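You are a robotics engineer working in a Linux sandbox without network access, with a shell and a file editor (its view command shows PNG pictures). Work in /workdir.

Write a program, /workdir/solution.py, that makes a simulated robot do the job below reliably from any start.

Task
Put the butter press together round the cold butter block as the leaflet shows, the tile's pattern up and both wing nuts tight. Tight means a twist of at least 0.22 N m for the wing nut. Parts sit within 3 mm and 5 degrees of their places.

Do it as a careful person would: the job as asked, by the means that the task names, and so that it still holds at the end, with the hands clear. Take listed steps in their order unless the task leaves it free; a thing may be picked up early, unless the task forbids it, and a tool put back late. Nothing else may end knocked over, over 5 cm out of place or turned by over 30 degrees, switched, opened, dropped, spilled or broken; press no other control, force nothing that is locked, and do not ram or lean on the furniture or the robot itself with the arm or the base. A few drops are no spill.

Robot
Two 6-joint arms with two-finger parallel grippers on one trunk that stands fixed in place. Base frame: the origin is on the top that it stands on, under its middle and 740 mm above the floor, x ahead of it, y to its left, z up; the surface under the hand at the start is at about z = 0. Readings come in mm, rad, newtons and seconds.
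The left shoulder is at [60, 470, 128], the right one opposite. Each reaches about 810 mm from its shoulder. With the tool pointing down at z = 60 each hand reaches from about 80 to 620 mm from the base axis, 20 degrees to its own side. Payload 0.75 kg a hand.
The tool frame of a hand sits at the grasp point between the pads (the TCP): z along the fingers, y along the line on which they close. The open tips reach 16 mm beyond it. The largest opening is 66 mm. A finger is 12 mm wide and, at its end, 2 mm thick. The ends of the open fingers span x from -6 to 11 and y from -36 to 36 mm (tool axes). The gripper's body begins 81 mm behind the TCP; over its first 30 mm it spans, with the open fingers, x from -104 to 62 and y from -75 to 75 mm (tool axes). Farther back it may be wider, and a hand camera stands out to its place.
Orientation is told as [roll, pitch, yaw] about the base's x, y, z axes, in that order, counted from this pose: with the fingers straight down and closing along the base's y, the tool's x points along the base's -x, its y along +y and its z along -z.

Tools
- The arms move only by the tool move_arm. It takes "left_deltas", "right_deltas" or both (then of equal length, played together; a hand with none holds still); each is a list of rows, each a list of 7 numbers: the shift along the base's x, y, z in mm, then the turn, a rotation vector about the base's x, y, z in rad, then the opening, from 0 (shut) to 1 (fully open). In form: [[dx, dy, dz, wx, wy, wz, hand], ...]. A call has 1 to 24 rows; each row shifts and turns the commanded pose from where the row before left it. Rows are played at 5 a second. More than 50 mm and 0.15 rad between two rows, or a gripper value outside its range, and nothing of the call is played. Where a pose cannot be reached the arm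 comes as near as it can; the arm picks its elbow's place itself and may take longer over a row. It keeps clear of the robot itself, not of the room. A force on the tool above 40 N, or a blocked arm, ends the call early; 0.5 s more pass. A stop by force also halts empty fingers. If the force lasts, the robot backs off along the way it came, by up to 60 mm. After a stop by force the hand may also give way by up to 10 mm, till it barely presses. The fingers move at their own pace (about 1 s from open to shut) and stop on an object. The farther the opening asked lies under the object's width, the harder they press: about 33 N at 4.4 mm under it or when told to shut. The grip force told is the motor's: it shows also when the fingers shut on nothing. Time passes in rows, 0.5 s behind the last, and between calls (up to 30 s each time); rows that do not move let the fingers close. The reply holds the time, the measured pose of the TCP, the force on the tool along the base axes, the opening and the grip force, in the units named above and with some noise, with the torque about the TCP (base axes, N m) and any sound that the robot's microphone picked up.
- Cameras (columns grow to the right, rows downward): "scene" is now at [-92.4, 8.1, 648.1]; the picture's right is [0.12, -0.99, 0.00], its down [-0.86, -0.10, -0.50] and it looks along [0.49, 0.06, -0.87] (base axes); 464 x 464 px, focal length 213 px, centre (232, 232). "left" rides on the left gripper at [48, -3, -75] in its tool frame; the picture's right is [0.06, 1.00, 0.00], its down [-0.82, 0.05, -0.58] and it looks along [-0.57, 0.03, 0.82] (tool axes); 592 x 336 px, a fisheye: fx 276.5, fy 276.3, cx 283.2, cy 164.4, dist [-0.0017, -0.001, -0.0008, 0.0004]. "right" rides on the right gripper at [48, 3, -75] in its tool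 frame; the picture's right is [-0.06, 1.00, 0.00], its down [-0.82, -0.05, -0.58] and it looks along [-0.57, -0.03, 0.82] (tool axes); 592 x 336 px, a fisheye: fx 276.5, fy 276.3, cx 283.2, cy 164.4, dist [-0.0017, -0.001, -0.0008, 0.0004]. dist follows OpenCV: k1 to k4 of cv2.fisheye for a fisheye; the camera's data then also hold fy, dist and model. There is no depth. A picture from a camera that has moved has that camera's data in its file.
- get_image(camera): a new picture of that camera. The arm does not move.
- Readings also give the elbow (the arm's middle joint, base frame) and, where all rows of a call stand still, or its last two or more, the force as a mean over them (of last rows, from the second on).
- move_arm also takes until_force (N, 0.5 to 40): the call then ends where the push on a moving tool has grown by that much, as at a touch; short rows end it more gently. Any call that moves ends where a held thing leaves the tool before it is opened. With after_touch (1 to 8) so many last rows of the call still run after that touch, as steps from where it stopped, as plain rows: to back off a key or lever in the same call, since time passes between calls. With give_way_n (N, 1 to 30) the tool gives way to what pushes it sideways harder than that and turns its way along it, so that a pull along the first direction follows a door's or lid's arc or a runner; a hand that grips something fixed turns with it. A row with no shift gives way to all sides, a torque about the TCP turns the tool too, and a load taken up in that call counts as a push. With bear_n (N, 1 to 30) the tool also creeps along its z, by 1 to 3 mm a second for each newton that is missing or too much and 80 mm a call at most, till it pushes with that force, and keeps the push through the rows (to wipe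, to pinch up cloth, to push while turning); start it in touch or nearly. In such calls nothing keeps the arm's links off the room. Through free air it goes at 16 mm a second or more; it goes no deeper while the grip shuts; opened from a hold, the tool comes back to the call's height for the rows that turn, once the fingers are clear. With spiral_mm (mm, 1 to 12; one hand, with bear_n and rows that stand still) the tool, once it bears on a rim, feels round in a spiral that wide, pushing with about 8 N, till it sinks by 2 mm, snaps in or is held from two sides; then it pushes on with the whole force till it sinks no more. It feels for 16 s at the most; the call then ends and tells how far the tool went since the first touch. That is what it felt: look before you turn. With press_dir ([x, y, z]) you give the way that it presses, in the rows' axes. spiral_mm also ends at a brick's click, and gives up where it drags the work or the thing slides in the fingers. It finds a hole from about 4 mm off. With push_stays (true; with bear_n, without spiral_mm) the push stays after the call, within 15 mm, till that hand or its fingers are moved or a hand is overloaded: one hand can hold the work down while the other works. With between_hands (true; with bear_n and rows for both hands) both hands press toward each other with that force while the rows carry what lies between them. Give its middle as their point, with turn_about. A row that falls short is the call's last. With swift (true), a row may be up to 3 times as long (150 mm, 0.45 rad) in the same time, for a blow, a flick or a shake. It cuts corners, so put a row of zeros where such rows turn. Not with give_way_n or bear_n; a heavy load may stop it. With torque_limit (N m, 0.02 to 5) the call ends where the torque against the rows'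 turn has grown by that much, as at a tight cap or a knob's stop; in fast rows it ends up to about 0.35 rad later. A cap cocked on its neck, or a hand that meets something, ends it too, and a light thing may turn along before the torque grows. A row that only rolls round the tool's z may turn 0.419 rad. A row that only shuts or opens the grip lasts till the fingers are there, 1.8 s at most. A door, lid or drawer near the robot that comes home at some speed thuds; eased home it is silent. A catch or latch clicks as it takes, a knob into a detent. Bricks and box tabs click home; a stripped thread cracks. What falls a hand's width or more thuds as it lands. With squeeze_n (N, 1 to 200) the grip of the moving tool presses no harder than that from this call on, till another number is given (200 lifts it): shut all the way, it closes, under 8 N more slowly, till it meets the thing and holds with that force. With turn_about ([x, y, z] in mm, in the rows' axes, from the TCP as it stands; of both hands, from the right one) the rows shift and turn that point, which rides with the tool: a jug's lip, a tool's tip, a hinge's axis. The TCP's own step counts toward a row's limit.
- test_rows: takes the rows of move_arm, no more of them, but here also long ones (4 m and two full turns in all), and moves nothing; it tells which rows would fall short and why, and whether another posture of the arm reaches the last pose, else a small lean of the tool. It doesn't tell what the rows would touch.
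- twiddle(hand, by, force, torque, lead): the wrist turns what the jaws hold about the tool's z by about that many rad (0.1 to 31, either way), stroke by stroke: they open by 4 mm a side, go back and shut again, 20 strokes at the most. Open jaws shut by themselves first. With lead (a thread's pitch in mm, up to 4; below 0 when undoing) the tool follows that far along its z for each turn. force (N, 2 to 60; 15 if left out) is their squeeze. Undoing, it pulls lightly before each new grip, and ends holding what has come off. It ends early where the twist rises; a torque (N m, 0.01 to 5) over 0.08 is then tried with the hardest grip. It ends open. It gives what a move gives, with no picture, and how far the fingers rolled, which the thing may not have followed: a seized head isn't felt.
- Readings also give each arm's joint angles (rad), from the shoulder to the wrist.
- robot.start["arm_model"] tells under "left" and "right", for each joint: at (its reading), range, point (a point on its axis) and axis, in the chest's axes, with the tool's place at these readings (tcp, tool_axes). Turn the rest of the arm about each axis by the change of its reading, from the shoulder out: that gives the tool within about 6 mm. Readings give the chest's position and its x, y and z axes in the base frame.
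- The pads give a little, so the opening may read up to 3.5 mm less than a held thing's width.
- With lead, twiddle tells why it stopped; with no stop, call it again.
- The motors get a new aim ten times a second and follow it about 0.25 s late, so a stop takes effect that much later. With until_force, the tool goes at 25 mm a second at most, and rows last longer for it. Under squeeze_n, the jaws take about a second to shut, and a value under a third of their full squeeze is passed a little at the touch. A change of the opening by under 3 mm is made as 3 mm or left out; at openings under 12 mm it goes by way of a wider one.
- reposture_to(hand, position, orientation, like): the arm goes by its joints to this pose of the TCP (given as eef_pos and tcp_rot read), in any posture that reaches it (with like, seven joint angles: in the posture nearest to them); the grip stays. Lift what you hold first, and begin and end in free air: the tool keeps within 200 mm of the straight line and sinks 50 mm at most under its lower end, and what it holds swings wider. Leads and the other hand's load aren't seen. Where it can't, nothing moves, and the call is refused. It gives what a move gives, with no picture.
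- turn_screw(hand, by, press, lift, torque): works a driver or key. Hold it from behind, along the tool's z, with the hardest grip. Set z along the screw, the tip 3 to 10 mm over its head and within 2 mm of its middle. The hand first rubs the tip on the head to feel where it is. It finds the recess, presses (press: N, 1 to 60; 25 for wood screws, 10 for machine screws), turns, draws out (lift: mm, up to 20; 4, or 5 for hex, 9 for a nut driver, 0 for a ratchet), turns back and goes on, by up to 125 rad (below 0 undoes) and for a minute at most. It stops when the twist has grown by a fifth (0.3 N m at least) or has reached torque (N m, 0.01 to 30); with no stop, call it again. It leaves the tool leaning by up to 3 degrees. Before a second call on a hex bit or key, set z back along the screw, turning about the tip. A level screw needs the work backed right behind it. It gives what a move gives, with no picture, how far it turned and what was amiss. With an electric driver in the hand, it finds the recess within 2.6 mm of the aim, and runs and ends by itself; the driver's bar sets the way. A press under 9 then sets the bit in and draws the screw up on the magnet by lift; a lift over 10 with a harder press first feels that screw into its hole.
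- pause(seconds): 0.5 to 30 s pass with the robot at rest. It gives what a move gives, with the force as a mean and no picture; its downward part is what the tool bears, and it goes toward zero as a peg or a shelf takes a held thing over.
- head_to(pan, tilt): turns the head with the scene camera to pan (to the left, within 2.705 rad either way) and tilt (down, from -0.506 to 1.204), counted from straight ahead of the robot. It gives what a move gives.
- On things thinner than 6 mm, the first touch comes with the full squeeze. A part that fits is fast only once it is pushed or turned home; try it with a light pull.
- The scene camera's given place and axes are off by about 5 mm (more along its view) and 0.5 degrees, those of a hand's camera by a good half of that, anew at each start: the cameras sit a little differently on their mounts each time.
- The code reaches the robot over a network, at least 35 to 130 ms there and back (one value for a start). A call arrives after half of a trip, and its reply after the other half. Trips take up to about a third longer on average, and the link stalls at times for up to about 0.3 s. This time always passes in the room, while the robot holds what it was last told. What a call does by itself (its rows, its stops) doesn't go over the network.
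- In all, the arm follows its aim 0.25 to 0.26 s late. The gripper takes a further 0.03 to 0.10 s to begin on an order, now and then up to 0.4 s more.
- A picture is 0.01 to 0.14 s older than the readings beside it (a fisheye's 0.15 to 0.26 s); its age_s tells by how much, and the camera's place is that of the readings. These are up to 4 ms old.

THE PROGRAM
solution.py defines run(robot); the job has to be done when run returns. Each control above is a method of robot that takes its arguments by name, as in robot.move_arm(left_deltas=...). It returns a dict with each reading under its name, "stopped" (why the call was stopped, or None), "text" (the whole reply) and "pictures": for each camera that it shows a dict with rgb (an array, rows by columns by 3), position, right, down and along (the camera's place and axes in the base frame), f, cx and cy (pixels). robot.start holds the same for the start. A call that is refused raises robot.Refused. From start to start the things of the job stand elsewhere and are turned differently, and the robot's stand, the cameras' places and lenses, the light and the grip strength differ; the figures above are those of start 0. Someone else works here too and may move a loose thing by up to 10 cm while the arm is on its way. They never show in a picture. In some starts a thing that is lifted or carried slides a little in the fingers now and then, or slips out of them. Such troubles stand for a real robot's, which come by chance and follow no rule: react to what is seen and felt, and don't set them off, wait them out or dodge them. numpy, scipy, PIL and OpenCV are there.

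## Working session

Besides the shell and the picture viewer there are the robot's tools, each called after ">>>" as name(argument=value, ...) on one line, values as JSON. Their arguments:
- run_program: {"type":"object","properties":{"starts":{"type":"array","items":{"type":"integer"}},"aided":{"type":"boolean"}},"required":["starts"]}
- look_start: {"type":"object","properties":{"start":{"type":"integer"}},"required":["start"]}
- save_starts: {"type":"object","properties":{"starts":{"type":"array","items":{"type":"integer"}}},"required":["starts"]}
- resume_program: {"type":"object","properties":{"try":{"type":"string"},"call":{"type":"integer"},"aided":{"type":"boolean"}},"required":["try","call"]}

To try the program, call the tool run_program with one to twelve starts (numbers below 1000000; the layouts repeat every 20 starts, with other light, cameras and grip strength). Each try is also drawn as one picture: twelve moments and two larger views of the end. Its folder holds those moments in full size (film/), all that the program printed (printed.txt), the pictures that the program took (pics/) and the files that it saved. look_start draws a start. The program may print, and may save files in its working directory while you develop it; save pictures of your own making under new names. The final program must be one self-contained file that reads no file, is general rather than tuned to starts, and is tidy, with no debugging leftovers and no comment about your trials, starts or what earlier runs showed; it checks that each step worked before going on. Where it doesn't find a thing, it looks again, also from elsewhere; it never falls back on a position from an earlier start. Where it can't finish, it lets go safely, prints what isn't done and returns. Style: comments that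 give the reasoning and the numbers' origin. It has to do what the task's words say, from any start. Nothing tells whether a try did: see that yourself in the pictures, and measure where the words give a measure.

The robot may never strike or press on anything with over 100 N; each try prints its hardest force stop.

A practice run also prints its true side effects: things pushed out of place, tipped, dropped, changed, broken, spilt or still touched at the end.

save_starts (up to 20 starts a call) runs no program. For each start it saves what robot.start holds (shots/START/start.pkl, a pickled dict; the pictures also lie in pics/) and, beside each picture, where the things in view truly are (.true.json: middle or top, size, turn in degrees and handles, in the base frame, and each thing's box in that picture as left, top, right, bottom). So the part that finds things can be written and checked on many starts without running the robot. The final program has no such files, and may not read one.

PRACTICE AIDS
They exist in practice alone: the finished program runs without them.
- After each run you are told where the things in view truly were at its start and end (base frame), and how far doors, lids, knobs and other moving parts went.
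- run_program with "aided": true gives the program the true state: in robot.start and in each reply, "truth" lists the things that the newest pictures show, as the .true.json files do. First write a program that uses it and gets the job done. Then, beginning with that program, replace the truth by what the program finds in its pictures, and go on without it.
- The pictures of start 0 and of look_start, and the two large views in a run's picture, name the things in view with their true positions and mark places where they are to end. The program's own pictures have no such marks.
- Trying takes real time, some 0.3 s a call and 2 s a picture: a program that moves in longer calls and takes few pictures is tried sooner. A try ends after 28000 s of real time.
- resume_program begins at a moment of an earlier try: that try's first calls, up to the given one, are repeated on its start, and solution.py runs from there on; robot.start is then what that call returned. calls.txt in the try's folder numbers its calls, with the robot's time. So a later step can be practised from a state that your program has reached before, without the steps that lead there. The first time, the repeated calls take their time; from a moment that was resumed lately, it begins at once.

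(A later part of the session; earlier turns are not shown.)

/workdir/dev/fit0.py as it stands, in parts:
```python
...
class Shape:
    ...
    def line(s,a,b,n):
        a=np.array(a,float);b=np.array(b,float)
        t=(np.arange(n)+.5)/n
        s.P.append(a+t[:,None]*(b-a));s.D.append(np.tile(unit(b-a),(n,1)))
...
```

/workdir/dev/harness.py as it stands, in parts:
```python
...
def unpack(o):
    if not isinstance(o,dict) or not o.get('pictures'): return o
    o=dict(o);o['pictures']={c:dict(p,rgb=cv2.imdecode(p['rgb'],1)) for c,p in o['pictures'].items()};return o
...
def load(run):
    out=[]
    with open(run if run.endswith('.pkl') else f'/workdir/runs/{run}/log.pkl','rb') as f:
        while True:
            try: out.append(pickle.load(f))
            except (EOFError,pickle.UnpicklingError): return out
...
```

```bash
cd /workdir && cat dev/dlib.py dev/vis0.py dev/fit0.py
```

```text
import numpy as np, pickle, time, os, sys
from scipy.spatial.transform import Rotation as Ro
np.set_printoptions(precision=2,suppress=True,linewidth=160)
R0=np.diag([-1.,1,-1])
def rot(rpy): return Ro.from_euler('xyz',rpy).as_matrix()@R0
def rpy(R): return Ro.from_matrix(R@R0).as_euler('xyz')
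def rv(w): return Ro.from_rotvec(w).as_matrix()
def lg(R): return Ro.from_matrix(R).as_rotvec()
def Rz(a): return rv([0,0,a])
def Ry(a): return rv([0,a,0])
def Rx(a): return rv([a,0,0])
def unit(v): v=np.asarray(v,float); return v/np.linalg.norm(v)
SH={'left':np.array([60,470,128.]),'right':np.array([60,-470,128.])}
def ik(h,p,R):
    """joint angles, unmirrored; None when out of reach"""
    w=np.asarray(p)-200*R[:,2]-SH[h]
    q1=np.arctan2(w[1],w[0]); r=np.hypot(w[0],w[1]); d=np.linalg.norm(w)
    if d>605: return None
    L1,L2=305.9,300.
    bend=np.pi-np.arccos(np.clip((L1*L1+L2*L2-d*d)/(2*L1*L2),-1,1))
    a=np.arctan2(r,w[2])-np.arctan2(L2*np.sin(bend),L1+L2*np.cos(bend))
    F=Rz(q1)@Ry(a+bend)   # z along forearm
    M=F.T@R
    q5=np.arccos(np.clip(M[2,2],-1,1)); q4=np.arctan2(M[1,2],M[0,2])
    N=(Rz(q4)@Ry(q5)).T@M
    q6=np.arctan2(N[1,0],N[0,0])
    return np.array([q1,a-0.196,bend+0.196,q4,q5,q6])
class Arm:
    def __init__(s,robot,h,log=None):
        s.r=robot;s.h=h;s.o=robot.start;s.p=np.array(robot.start[h+'_eef_pos']);s.R=rot(robot.start[h+'_tcp_rot']);s.g=min(1.,robot.start[h+'_gripper_width']/66);s.log=log if log is not None else []
    def rows(s,rows,**kw):
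        rows=[list(map(float,r)) for r in rows]
        for i in range(0,len(rows),24):
            s.o=s.r.move_arm(**{s.h+'_deltas':rows[i:i+24]},**kw)
            if s.o['stopped']: print('STOPPED',s.o['stopped']);break
        return s.o
    @property
    def pm(s): return np.array(s.o[s.h+'_eef_pos'])
    @property
    def Rm(s): return rot(s.o[s.h+'_tcp_rot'])
    @property
    def f(s): return np.array(s.o[s.h+'_wrist_force'])
    def go(s,p=None,R=None,g=None,step=40,quiet=False,**kw):
        p=s.p if p is None else np.array(p,float)
        R=s.R if R is None else (rot(R) if np.ndim(R)==1 else R)
        if g is not None: s.g=g
        if ik(s.h,p,R) is None: print('unreachable',p,rpy(R)); return None
        w=lg(R@s.R.T);d=p-s.p
        n=int(max(1,np.ceil(np.linalg.norm(d)/step),np.ceil(np.linalg.norm(w)/0.14)))
        o=s.rows([[*(d/n),*(w/n),s.g]]*n,**kw)
        s.p=p;s.R=R
        if not quiet: print(s.h[0],'go',p,rpy(R),'err',s.pm-p,np.degrees(lg(s.Rm@R.T)),'F',s.f,'q',np.array(o[s.h+'_joint angles']))
        return o
    def pic(s,tag=''):
        o=s.r.get_image(camera=s.h)
        rec=dict(o['pictures'][s.h]);rec.update(hand=s.h,tag=tag,p=s.pm,R=s.Rm,q=np.array(s.o[s.h+'_joint angles']),width=s.o[s.h+'_gripper_width'],truth=o.get('truth'),cmd=(s.p.copy(),s.R.copy()),f_read=s.f)
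        s.log.append(rec);return rec
    def look(s,target,dist,yaw,tilt,tag='',off=0.30):
        """camera looks at target along a ray tilted by tilt from straight down, heading yaw; target sits off rad above the picture centre"""
        d=Rz(yaw)@Ry(-tilt)@np.array([0,0,-1.])
        R=Rz(yaw)@Ry(-(tilt-0.61+off))@R0
        c=np.array(target)-dist*d
        p=c-R@np.array([48,0,-75.])
        if s.go(p,R) is None: return
        return s.pic(tag)
def things(o,name): return [t for t in o['truth'] if t['name']==name]
def fk(h,q):
    a=q[1]+0.196;b=q[2]-0.196
    U=Rz(q[0])@Ry(a);F=U@Ry(b);R=F@Rz(q[3])@Ry(q[4])@Rz(q[5])
    return SH[h]+305.9*U[:,2]+300*F[:,2]+200*R[:,2],R
import numpy as np, cv2
from dlib import *
from scipy import ndimage as ni
def T(R=None,p=None):
    M=np.eye(4)
    if R is not None: M[:3,:3]=R
    if p is not None: M[:3,3]=p
    return M
def inv(M): return T(M[:3,:3].T,-M[:3,:3].T@M[:3,3])
def tf(M,P): return np.asarray(P)@M[:3,:3].T+M[:3,3]
class Pic:
    def __init__(s,d):
        s.d=d;s.rgb=d['rgb'];s.f=np.array([d['f'],d.get('fy',d['f'])]);s.c=np.array([d['cx'],d['cy']]);s.k=d.get('dist')
        A=np.array([d['right'],d['down'],d['along']]).T
        u,_,v=np.linalg.svd(A);s.cam=T(u@v,d['position'])
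        im=cv2.GaussianBlur(s.rgb.astype(np.float32),(0,0),0.7)
        s.im=im
        s.g=np.dstack([cv2.Sobel(im,-1,1,0)/8,cv2.Sobel(im,-1,0,1)/8])
    def proj(s,X):
        r=np.hypot(X[...,0],X[...,1])+1e-9
        if s.k is None: return X[...,:2]/X[...,2:]*s.f+s.c
        t=np.arctan2(r,X[...,2]);t2=t*t;k=s.k
        return X[...,:2]*(t*(1+t2*(k[0]+t2*(k[1]+t2*(k[2]+t2*k[3]))))/r)[...,None]*s.f+s.c
    def ray(s,uv):
        m=(np.asarray(uv,float)-s.c)/s.f;d=np.linalg.norm(m,axis=-1)+1e-9;t=d.copy();k=s.k
        for _ in range(3): t2=t*t;t=d/(1+t2*(k[0]+t2*(k[1]+t2*(k[2]+t2*k[3]))))
        return np.concatenate([m*(np.sin(t)/d)[...,None],np.cos(t)[...,None]],-1)
def ortho(pic,M,x0,x1,y0,y1,z,res=0.25,axes=(0,1,2)):
    """M: object->camera"""
    X,Y=np.meshgrid(np.arange(x0,x1,res),np.arange(y1,y0,-res))
    P=np.zeros(X.shape+(3,));P[...,axes[0]]=X;P[...,axes[1]]=Y;P[...,axes[2]]=z
    uv=pic.proj(tf(M,P)).astype(np.float32)
    return cv2.remap(pic.rgb,uv[...,0],uv[...,1],cv2.INTER_CUBIC)
def pnp(pic,P,uv,M0):
    from scipy.optimize import least_squares
    f=lambda x:(pic.proj(tf(M0@T(rv(x[:3]),x[3:]),P))-uv).ravel()
    r=least_squares(f,np.zeros(6));return M0@T(rv(r.x[:3]),r.x[3:]),r.fun
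from vis0 import *
from scipy.optimize import least_squares
class Shape:
    def __init__(s): s.P=[];s.D=[];s.boxes=[];s.tubes=[];s.rods=[]
    def line(s,a,b,n):
        a=np.array(a,float);b=np.array(b,float)
        t=(np.arange(n)+.5)/n
        s.P.append(a+t[:,None]*(b-a));s.D.append(np.tile(unit(b-a),(n,1)))
    def rect(s,x0,x1,y0,y1,z,nx,ny):
        for y in (y0,y1): s.line((x0,y,z),(x1,y,z),nx)
        for x in (x0,x1): s.line((x,y0,z),(x,y1,z),ny)
    def ring(s,x,y,z,r,n=16):
        a=np.arange(n)*2*np.pi/n
        s.P.append(np.c_[x+r*np.cos(a),y+r*np.sin(a),np.full(n,z)]);s.D.append(np.c_[-np.sin(a),np.cos(a),0*a])
    def solid(s,x0,x1,y0,y1,z0,z1): s.boxes.append([[x0,y0,z0],[x1,y1,z1]])
    def box(s,x0,x1,y0,y1,z0,z1,nx,ny,nz):
        s.solid(x0,x1,y0,y1,z0,z1)
        for z in (z0,z1): s.rect(x0,x1,y0,y1,z,nx,ny)
        for x in (x0,x1):
            for y in (y0,y1): s.line((x,y,z0),(x,y,z1),nz)
    def tube(s,x,y,r,z0,z1,n): s.tubes.append((x,y,r,z0,z1));s.rods.append((x,y,r,z0,z1,n))
    def edges(s,eye):
        P=list(s.P);D=list(s.D)
        for x,y,r,z0,z1,n in s.rods:
            if n==0: continue
            a=np.arctan2(eye[1]-y,eye[0]-x);b=np.arccos(min(1,r/np.hypot(eye[0]-x,eye[1]-y)))
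            z=z0+(z1-z0)*(np.arange(n)+.5)/n
            for t in (a+b,a-b): P.append(np.c_[np.full(n,x+r*np.cos(t)),np.full(n,y+r*np.sin(t)),z]);D.append(np.tile([0,0,1.],(n,1)))
        return np.vstack(P),np.vstack(D)
    def hides(s,P,eye,e=0.15):
        d=eye-P;d=np.where(np.abs(d)<1e-9,1e-9,d);h=np.zeros(len(P),bool)
        for lo,hi in s.boxes:
            a=(np.array(lo)+e-P)/d;b=(np.array(hi)-e-P)/d
            h|=np.maximum(np.minimum(a,b).max(1),0)<np.minimum(np.maximum(a,b).min(1),1)
        for x,y,r,z0,z1 in s.tubes:
            q=P[:,:2]-[x,y];A=(d[:,:2]**2).sum(1);B=(q*d[:,:2]).sum(1);C=(q*q).sum(1)-(r-e)**2
            disc=B*B-A*C;sq=np.sqrt(np.maximum(disc,0))
            a=(z0+e-P[:,2])/d[:,2];b=(z1-e-P[:,2])/d[:,2]
            h|=(disc>0)&(np.maximum(np.maximum((-B-sq)/A,np.minimum(a,b)),0)<np.minimum(np.minimum((-B+sq)/A,np.maximum(a,b)),1))
        return h
def fingermask(p):
    m=np.zeros((336,592),np.uint8)
    for poly in ([(0,120),(190,100),(215,105),(215,150),(165,336),(0,336)],[(592,120),(385,95),(350,95),(350,150),(420,336),(592,336)]): cv2.fillPoly(m,[np.array(poly)],1)
    return m>0
def match(pic,M,P,D,r,sig):
    X=tf(M,P);u=pic.proj(X);t=pic.proj(X+D@M[:3,:3].T*.1)-u;t/=np.linalg.norm(t,axis=1)[:,None]+1e-12;n=np.c_[-t[:,1],t[:,0]]
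    s=np.arange(-r,r+.01,.5)
    G=0
    for o in (-1,0,1):
        q=(u[:,None]+s[None,:,None]*n[:,None]+o*t[:,None]).astype(np.float32)
        gx=cv2.remap(pic.g[...,:3].copy(),q[...,0],q[...,1],cv2.INTER_CUBIC);gy=cv2.remap(pic.g[...,3:].copy(),q[...,0],q[...,1],cv2.INTER_CUBIC)
        G=G+(gx*n[:,0,None,None]+gy*n[:,1,None,None])/3
    g=np.linalg.norm(G,axis=2)
    pk=(g[:,1:-1]>g[:,:-2])&(g[:,1:-1]>=g[:,2:])
    sc=pk*(g[:,1:-1]/(g[:,1:-1]+10))*np.exp(-.5*(s[1:-1]/sig)**2)
    j=sc.argmax(1)+1;i=np.arange(len(P))
    a,b,c=g[i,j-1],g[i,j],g[i,j+1]
    off=s[j]+.25*(a-c)/np.minimum(a-2*b+c,-1e-6)*(sc.max(1)>0)
    w=(sc.max(1)>0)*b*b/(b*b+25)
    return u+off[:,None]*n,n,w
def seen(pic,M,sh,mask):
    eye=inv(M)[:3,3];P,D=sh.edges(eye);u=pic.proj(tf(M,P))
    ok=~sh.hides(P,eye)&(u[:,0]>3)&(u[:,0]<588)&(u[:,1]>3)&(u[:,1]<332)
    ui=np.clip(u.round().astype(int),0,[591,335]);ok&=~mask[ui[:,1],ui[:,0]]
    return P,D,ok
def fit(pic,M,sh,sched=((12,6),(8,4),(6,3),(4,2),(3,1.5),(3,1)),prior=(.1,30)):
    mask=fingermask(pic)
    for r,sig in sched:
      for _ in range(2):
        P,D,ok=seen(pic,M,sh,mask);P=P[ok];D=D[ok]
        q,n,w=match(pic,M,P,D,r,sig)
        f=lambda x:np.r_[((pic.proj(tf(M@T(rv(x[:3]),x[3:]),P))-q)*n).sum(1)*np.sqrt(w),x[:3]/prior[0]*sig,x[3:]/prior[1]*sig]
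        x=least_squares(f,np.zeros(6),loss='cauchy',f_scale=sig/2,max_nfev=6).x;M=M@T(rv(x[:3]),x[3:])
    e=f(x)[:-6]/np.sqrt(w+1e-9)
    return M,np.mean(w*np.exp(-.5*(e/.7)**2))
def search(pic,M,sh,rng=24,yaws=(-.06,-.03,0,.03,.06),step=3):
    mask=fingermask(pic);P,D,ok=seen(pic,M,sh,mask);P=P[ok];D=D[ok]
    g=cv2.GaussianBlur(pic.g,(0,0),1.0);best=[]
    X=tf(M,P);u=pic.proj(X);t=pic.proj(X+D@M[:3,:3].T*.1)-u;t/=np.linalg.norm(t,axis=1)[:,None]+1e-12;n=np.c_[-t[:,1],t[:,0]]
    xs=np.arange(-rng,rng+.1,step);S=np.array([(x,y,0) for x in xs for y in xs])
    for a in yaws:
        q=pic.proj(tf(M,(P@Rz(a).T)[None]+S[:,None])).astype(np.float32)
        v=np.linalg.norm(cv2.remap(g[...,:3].copy(),q[...,0],q[...,1],1)*n[:,0,None]+cv2.remap(g[...,3:].copy(),q[...,0],q[...,1],1)*n[:,1,None],axis=2)
        v=(v/(v+8)).mean(1)
        best+=[(v[k],a,S[k]) for k in np.argsort(-v)[:2]]
    best.sort(key=lambda b:-b[0])
    return max((fit(pic,M@T(Rz(a),s),sh,sched=((6,3),(4,2),(3,1.5),(3,1))) for v,a,s in best[:4]),key=lambda r:r[1])
def draw(pic,M,sh,s=3,crop=None):
    P,D,ok=seen(pic,M,sh,fingermask(pic));u=pic.proj(tf(M,P[ok]))
    im=cv2.resize(pic.rgb,None,fx=s,fy=s,interpolation=cv2.INTER_CUBIC)
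    for a in u: cv2.circle(im,tuple(((a+.5)*s-.5).round().astype(int)),1,(0,0,255),-1)
    c=((u.min(0)+u.max(0))/2*s).astype(int);w,h=crop or (800,500)
    im=cv2.copyMakeBorder(im,h,h,w,w,0)[c[1]+h//2:c[1]+h//2+h,c[0]+w//2:c[0]+w//2+w]
    return im[::-1,::-1]
def bundle(pics,Ms,make,par,free,intr=False,rounds=4):
    par=dict(par);Ms=list(Ms);k=np.zeros(3)
    for it in range(rounds):
        sh=make(par);obs=[]
        for p,M in zip(pics,Ms):
            P,D,ok=seen(p,M,sh,fingermask(p));q,n,w=match(p,M,P[ok],D[ok],4,2 if it<rounds/2 else 1);obs.append((ok,q,n,np.sqrt(w),inv(M)[:3,3]))
        def f(x):
            pp=dict(par);pp.update(zip(free,x[:len(free)]));sh=make(pp);r=[];k=x[len(free):len(free)+3]
            for i,(p,M,(ok,q,n,w,eye)) in enumerate(zip(pics,Ms,obs)):
                y=x[len(free)+3+6*i:][:6];u=p.proj(tf(M@T(rv(y[:3]),y[3:]),sh.edges(eye)[0][ok]))
                if intr: u=(u-p.c)*(1+k[0]/100)+p.c+k[1:]
                r.append(((u-q)*n).sum(1)*w)
            return np.concatenate(r+[k*.01])
        x0=np.r_[[par[a] for a in free],k,np.zeros(6*len(pics))]
        r=least_squares(f,x0,loss='cauchy',f_scale=.5,max_nfev=6,x_scale='jac');x=r.x
        par.update(zip(free,x[:len(free)]));k=x[len(free):len(free)+3]
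        Ms=[M@T(rv(x[len(free)+3+6*i:][:3]),x[len(free)+3+6*i:][3:6]) for i,M in enumerate(Ms)]
        print({a:round(float(par[a]),2) for a in free},k,'mad',np.median(np.abs(r.fun)).round(3))
    return par,Ms
def tile(ims,c):
    while len(ims)%c: ims=ims+[ims[0]*0]
    cv2.imwrite('/workdir/v/a.png',np.vstack([np.hstack(ims[i:i+c]) for i in range(0,len(ims),c)])[...,::-1])
```

```bash
cd /workdir && cat > dev/t7.py <<'E'
import sys; sys.path.insert(0,'/workdir/dev')
import harness, numpy as np, cv2
run=sys.argv[1]
L=harness.load(run)
ims=[]
for n,kw,o in L:
    if n=='get_image':
        o=harness.unpack(o)
        for c,p in o['pictures'].items(): ims.append(p['rgb'][::-1,::-1])
while len(ims)%3: ims.append(ims[0]*0)
cv2.imwrite('v/a.png',np.vstack([np.hstack(ims[i:i+3]) for i in range(0,len(ims),3)])[...,::-1])
print(L[0][2].keys()); print({k:v for k,v in L[3][2].items() if k not in('pictures',)})
E
python3 dev/t7.py 008_start21; python3 -c "
import pickle;d=pickle.load(open('shots/0/start.pkl','rb'));print({k:v for k,v in d['pictures']['left'].items() if k!='rgb'})"
```

```text
dict_keys(['stopped', 'text', 't', 'left_eef_pos', 'left_tcp_rot', 'left_wrist_force', 'left_torque', 'left_gripper_width', 'left_grip_force', 'left_joint angles', 'left_elbow', 'right_eef_pos', 'right_tcp_rot', 'right_wrist_force', 'right_torque', 'right_gripper_width', 'right_grip_force', 'right_joint angles', 'right_elbow', 'chest position', 'chest axes', 'head pan, tilt', 'truth', 'pictures', 'arm_model'])
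{'stopped': None, 'text': 'taken', 'taken': '', 'truth': [{'name': 'butter press base', 'centre': [344.0, 46.0, 68.0], 'size': [250.0, 136.0, 136.0], 'yaw': -90.0, 'tilt': 0, 'foot_top_z': [0.0, 137.0]}, {'name': 'pattern tile', 'centre': [187.0, -327.0, 18.0], 'size': [98.0, 50.0, 20.0], 'yaw': -122.0, 'tilt': 0, 'foot_top_z': [8.0, 28.0]}, {'name': 'cold butter block', 'centre': [167.0, -146.0, 23.0], 'size': [92.0, 48.0, 34.0], 'yaw': 72.0, 'tilt': 15, 'foot_top_z': [0.0, 45.0]}, {'name': 'long side board', 'centre': [202.0, 387.0, 40.0], 'size': [156.0, 12.0, 64.0], 'yaw': -96.0, 'tilt': 0, 'foot_top_z': [8.0, 72.0]}, {'name': 'short end board', 'centre': [329.0, 406.0, 36.0], 'size': [108.0, 12.0, 56.0], 'yaw': -96.0, 'tilt': 0, 'foot_top_z': [8.0, 64.0]}, {'name': 'spacer collar', 'centre': [466.0, -355.0, 11.0], 'size': [26.0, 25.0, 12.0], 'yaw': -94.0, 'tilt': 30, 'foot_top_z': [-1.0, 23.0]}, {'name': 'long side board', 'centre': [260.0, 381.0, 40.0], 'size': [156.0, 12.0, 64.0], 'yaw': -96.0, 'tilt': 0, 'foot_top_z': [8.0, 72.0]}, {'name': 'short end board', 'centre': [328.0, 280.0, 36.0], 'size': [108.0, 12.0, 56.0], 'yaw': -96.0, 'tilt': 0, 'foot_top_z': [8.0, 64.0]}, {'name': 'spacer collar', 'centre': [424.0, -348.0, 14.0], 'size': [26.0, 25.0, 12.0], 'yaw': -94.0, 'tilt': 0, 'foot_top_z': [8.0, 20.0]}, {'name': 'red peg', 'centre': [407.0, 431.0, 39.0], 'size': [14.0, 14.0, 62.0], 'yaw': 84.0, 'tilt': 0, 'foot_top_z': [8.0, 70.0]}, {'name': 'red peg', 'centre': [404.0, 395.0, 39.0], 'size': [14.0, 14.0, 62.0], 'yaw': 84.0, 'tilt': 0, 'foot_top_z': [8.0, 70.0]}, {'name': 'red peg', 'centre': [400.0, 359.0, 39.0], 'size': [14.0, 14.0, 62.0], 'yaw': 84.0, 'tilt': 0, 'foot_top_z': [8.0, 70.0]}, {'name': 'red peg', 'centre': [397.0, 323.0, 39.0], 'size': [14.0,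 14.0, 62.0], 'yaw': 84.0, 'tilt': 0, 'foot_top_z': [8.0, 70.0]}, {'name': 'plunger bar', 'centre': [320.0, -272.0, 23.0], 'size': [236.0, 53.0, 30.0], 'yaw': -90.0, 'tilt': 0, 'foot_top_z': [8.0, 38.0]}, {'name': 'wing nut', 'centre': [418.0, -109.0, 9.0], 'size': [44.0, 18.0, 25.0], 'yaw': 47.0, 'tilt': 90, 'foot_top_z': [-7.0, 24.0]}, {'name': 'wing nut', 'centre': [391.0, -399.0, 17.0], 'size': [44.0, 18.0, 25.0], 'yaw': -141.0, 'tilt': 90, 'foot_top_z': [8.0, 26.0]}]}
{'position': array([280. , 431.2, 358.8]), 'right': array([-0.0593,  0.9982,  0.004 ]), 'down': array([0.8264, 0.0468, 0.5611]), 'along': array([ 0.5599,  0.0365, -0.8277]), 'f': 276.5, 'cx': 283.2, 'cy': 164.4, 'fy': 276.3, 'dist': array([-0.0017, -0.001 , -0.0008,  0.0004]), 'model': 'fisheye', 'age_s': 0.204}
```

View /workdir/v/a.png

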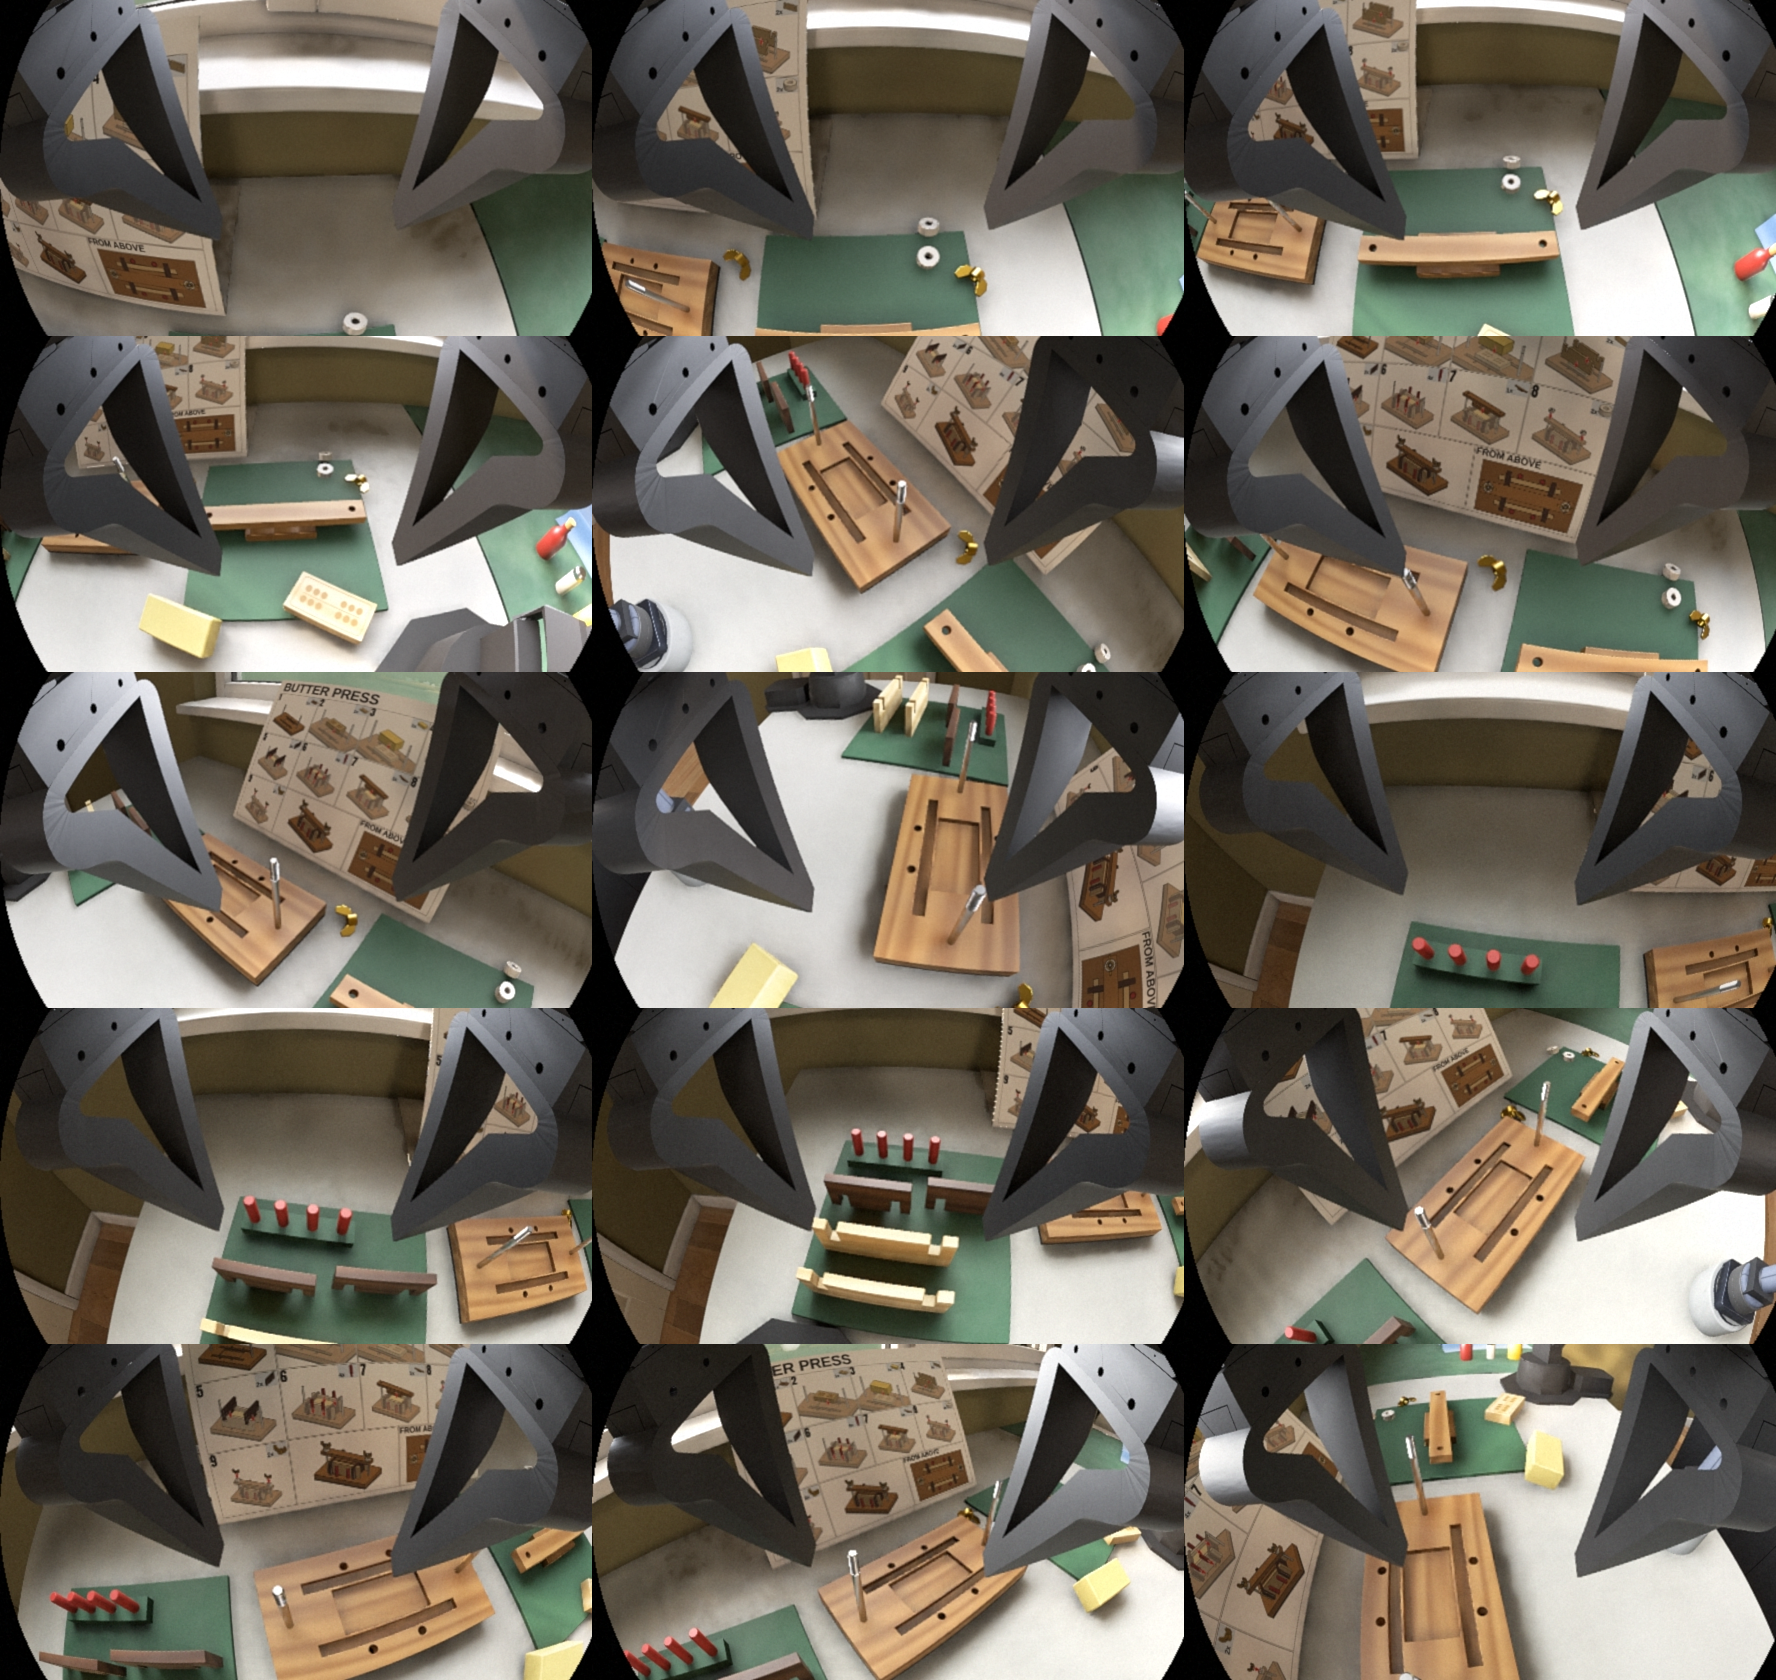

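```bash
cd /workdir && cat dev/t5.py | head -60; cat > dev/t8.py <<'E'
import sys; sys.path.insert(0,'/workdir/dev')
import harness, numpy as np, cv2, pickle
L=harness.load('008_start21')
ims=[harness.unpack(o)['pictures']['right']['rgb'].astype(float) for n,kw,o in L if n=='get_image' and kw['camera']=='right']
m=np.mean(ims,0)
o=pickle.load(open('runs/007_start4/out.pkl','rb'))
print([(i,o[i]['hand'],o[i]['width']) for i in range(113,len(o))])
a=cv2.resize((255*(m/255)**.6).astype(np.uint8),None,fx=2.5,fy=2.5,interpolation=cv2.INTER_CUBIC)
for x in range(0,592,50): cv2.putText(a,str(x),(int(x*2.5),12),0,.4,(255,0,0));cv2.line(a,(int(x*2.5),0),(int(x*2.5),20),(255,0,0))
for y in range(0,336,50): cv2.putText(a,str(y),(0,int(y*2.5)),0,.4,(255,0,0));cv2.line(a,(0,int(y*2.5)),(20,int(y*2.5)),(255,0,0))
b=np.hstack([cv2.resize((255*(o[i]['rgb']/255)**.6).astype(np.uint8),(740,420)) for i in (117,119)])
cv2.imwrite('v/a.png',np.vstack([a,b])[...,::-1])
E
python3 dev/t8.py
```

```text
import sys; sys.path.insert(0,'/workdir/dev')
import fit0
from fit0 import *
L=pickle.load(open('/workdir/runs/007_start4/out.pkl','rb'))
def mount(d,p,R): return inv(T(R,p))@Pic(d).cam
K={}
for h in ('left','right'):
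    Ms=[]
    for s in range(20):
        st=pickle.load(open(f'/workdir/shots/{s}/start.pkl','rb'))
        Ms.append(mount(st['pictures'][h],st[h+'_eef_pos'],rot(st[h+'_tcp_rot'])))
    Ms=np.array(Ms);np.set_printoptions(precision=4);print(h,Ms.mean(0)[:3],Ms.std(0)[:3,3])
    u,_,v=np.linalg.svd(Ms.mean(0)[:3,:3]);K[h]=T(u@v,Ms.mean(0)[:3,3])
np.set_printoptions(precision=2)
p=Pic(L[114]);M=inv(K['left'])
obs=dict(A=[(-1,66,188.8,104.8),(1,66,367.6,116.4),(-1,26,241.6,106.4),(1,26,314.8,110.8)],
C=[(-1,66,191.6,128.8),(1,66,362.8,140),(-1,26,242.8,130.4),(1,26,312.8,134)],
apex=[(-1,66,170,144.8),(1,66,382.8,157.2),(-1,26,228.8,148.4),(1,26,323.6,153.2)],
B=[(-1,66,42,154.4),(1,66,512.8,180.8),(-1,26,102,157.6),(1,26,450,176)],
bo=[(1,66,578,220),(1,26,528.8,224),(-1,26,17.2,208)],
bb=[(1,66,570.8,250.8),(1,26,520,264),(-1,26,24.8,239.6)],
bt=[(1,66,550,179.2),(1,26,496,176),(-1,26,52,152.8)],
screw=[(-1,66,32,277.6),(1,66,506.8,300),(-1,26,123.2,308.4),(1,26,416.4,321.6)])
def f(x):
    r=[x[:3]/.005,x[3:6]/3];Mx=M@T(rv(x[:3]),x[3:6])
    for i,o in enumerate(obs.values()):
        P=x[6+3*i:9+3*i]
        for g,w,u,v in o: r.append(p.proj(tf(Mx,[P[0],g*(P[1]+w/2),P[2]]))-[u-.3,v-.3])
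    return np.concatenate(r)
r=least_squares(f,np.zeros(6+3*len(obs)),loss='soft_l1');print(r.x[:6],dict(zip(obs,r.x[6:].reshape(-1,3))),r.fun)
pickle.dump(K,open('/workdir/v/K.pkl','wb'))
# edge bundle
pics=[];info=[]
for s in range(20):
    st=pickle.load(open(f'/workdir/shots/{s}/start.pkl','rb'))
    for h in K: pics.append(Pic(st['pictures'][h]));info.append((h,66,len(pics)-1))
for i in range(114,119): pics.append(Pic(L[i]));info.append(('left',L[i]['width'],8))
X=r.x[6:].reshape(-1,3);par=np.array([X[0],X[1],X[3],[-25,1,-45]])
def model(par,w):
    s=Shape()
    for g in (1,-1):
        A,C,B,D=[np.array([P[0],g*(P[1]+w/2),P[2]]) for P in par]
        s.line(A+.04*(B-A),B+.1*(A-B),30);s.line(A+.12*(C-A),C+.12*(A-C),8);s.line(C+.04*(D-C),D,30)
    return s.edges(None)
off=np.zeros((40,6))
def pose(h,o): return inv(K[h])@T(rv(o[:3]),o[3:])
for k,(p,(h,w,c)) in enumerate(zip(pics[:40],info)):
    P,D=model(par,w);P=P[np.r_[0:48,68:116]];D=D[np.r_[0:48,68:116]];best=-1
    for dx in range(-8,9,2):
      for dy in range(-8,9,2):
        for dz in range(-9,10,3):
            sc=match(p,pose(h,np.r_[0,0,0,dx,dy,dz]),P,D,2,2)[2].mean()
            if sc>best: best=sc;off[c,3:]=dx,dy,dz
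for rr,sig in ((14,8),(8,4),(5,2),(3,1),(3,1)):
    ob=[match(p,pose(h,off[c]),*model(par,w),rr,sig) for p,(h,w,c) in zip(pics,info)]
    def f(x):
        pp=x[:12].reshape(4,3);o=x[12:].reshape(40,6);r=[(o/[.005,.005,.005,3,3,3]).ravel()*.5,(pp-par).ravel()*.05,o.mean(0)*[1e4,1e4,1e4,10,10,10]]
        for p,(h,w,c),(q,n,wt) in zip(pics,info,ob): r.append(((p.proj(tf(pose(h,o[c]),model(pp,w)[0]))-q)*n).sum(1)*np.sqrt(wt))
        return np.concatenate(r)
    r=least_squares(f,np.r_[par.ravel(),off.ravel()],loss='cauchy',f_scale=sig/2,max_nfev=4,x_scale='jac');par=r.x[:12].reshape(4,3);off=r.x[12:].reshape(40,6)
[(113, 'left', 66.1), (114, 'left', 66.1), (115, 'left', 52.9), (116, 'left', 40.0), (117, 'left', 26.0), (118, 'left', 12.9), (119, 'left', 0.0)]
```

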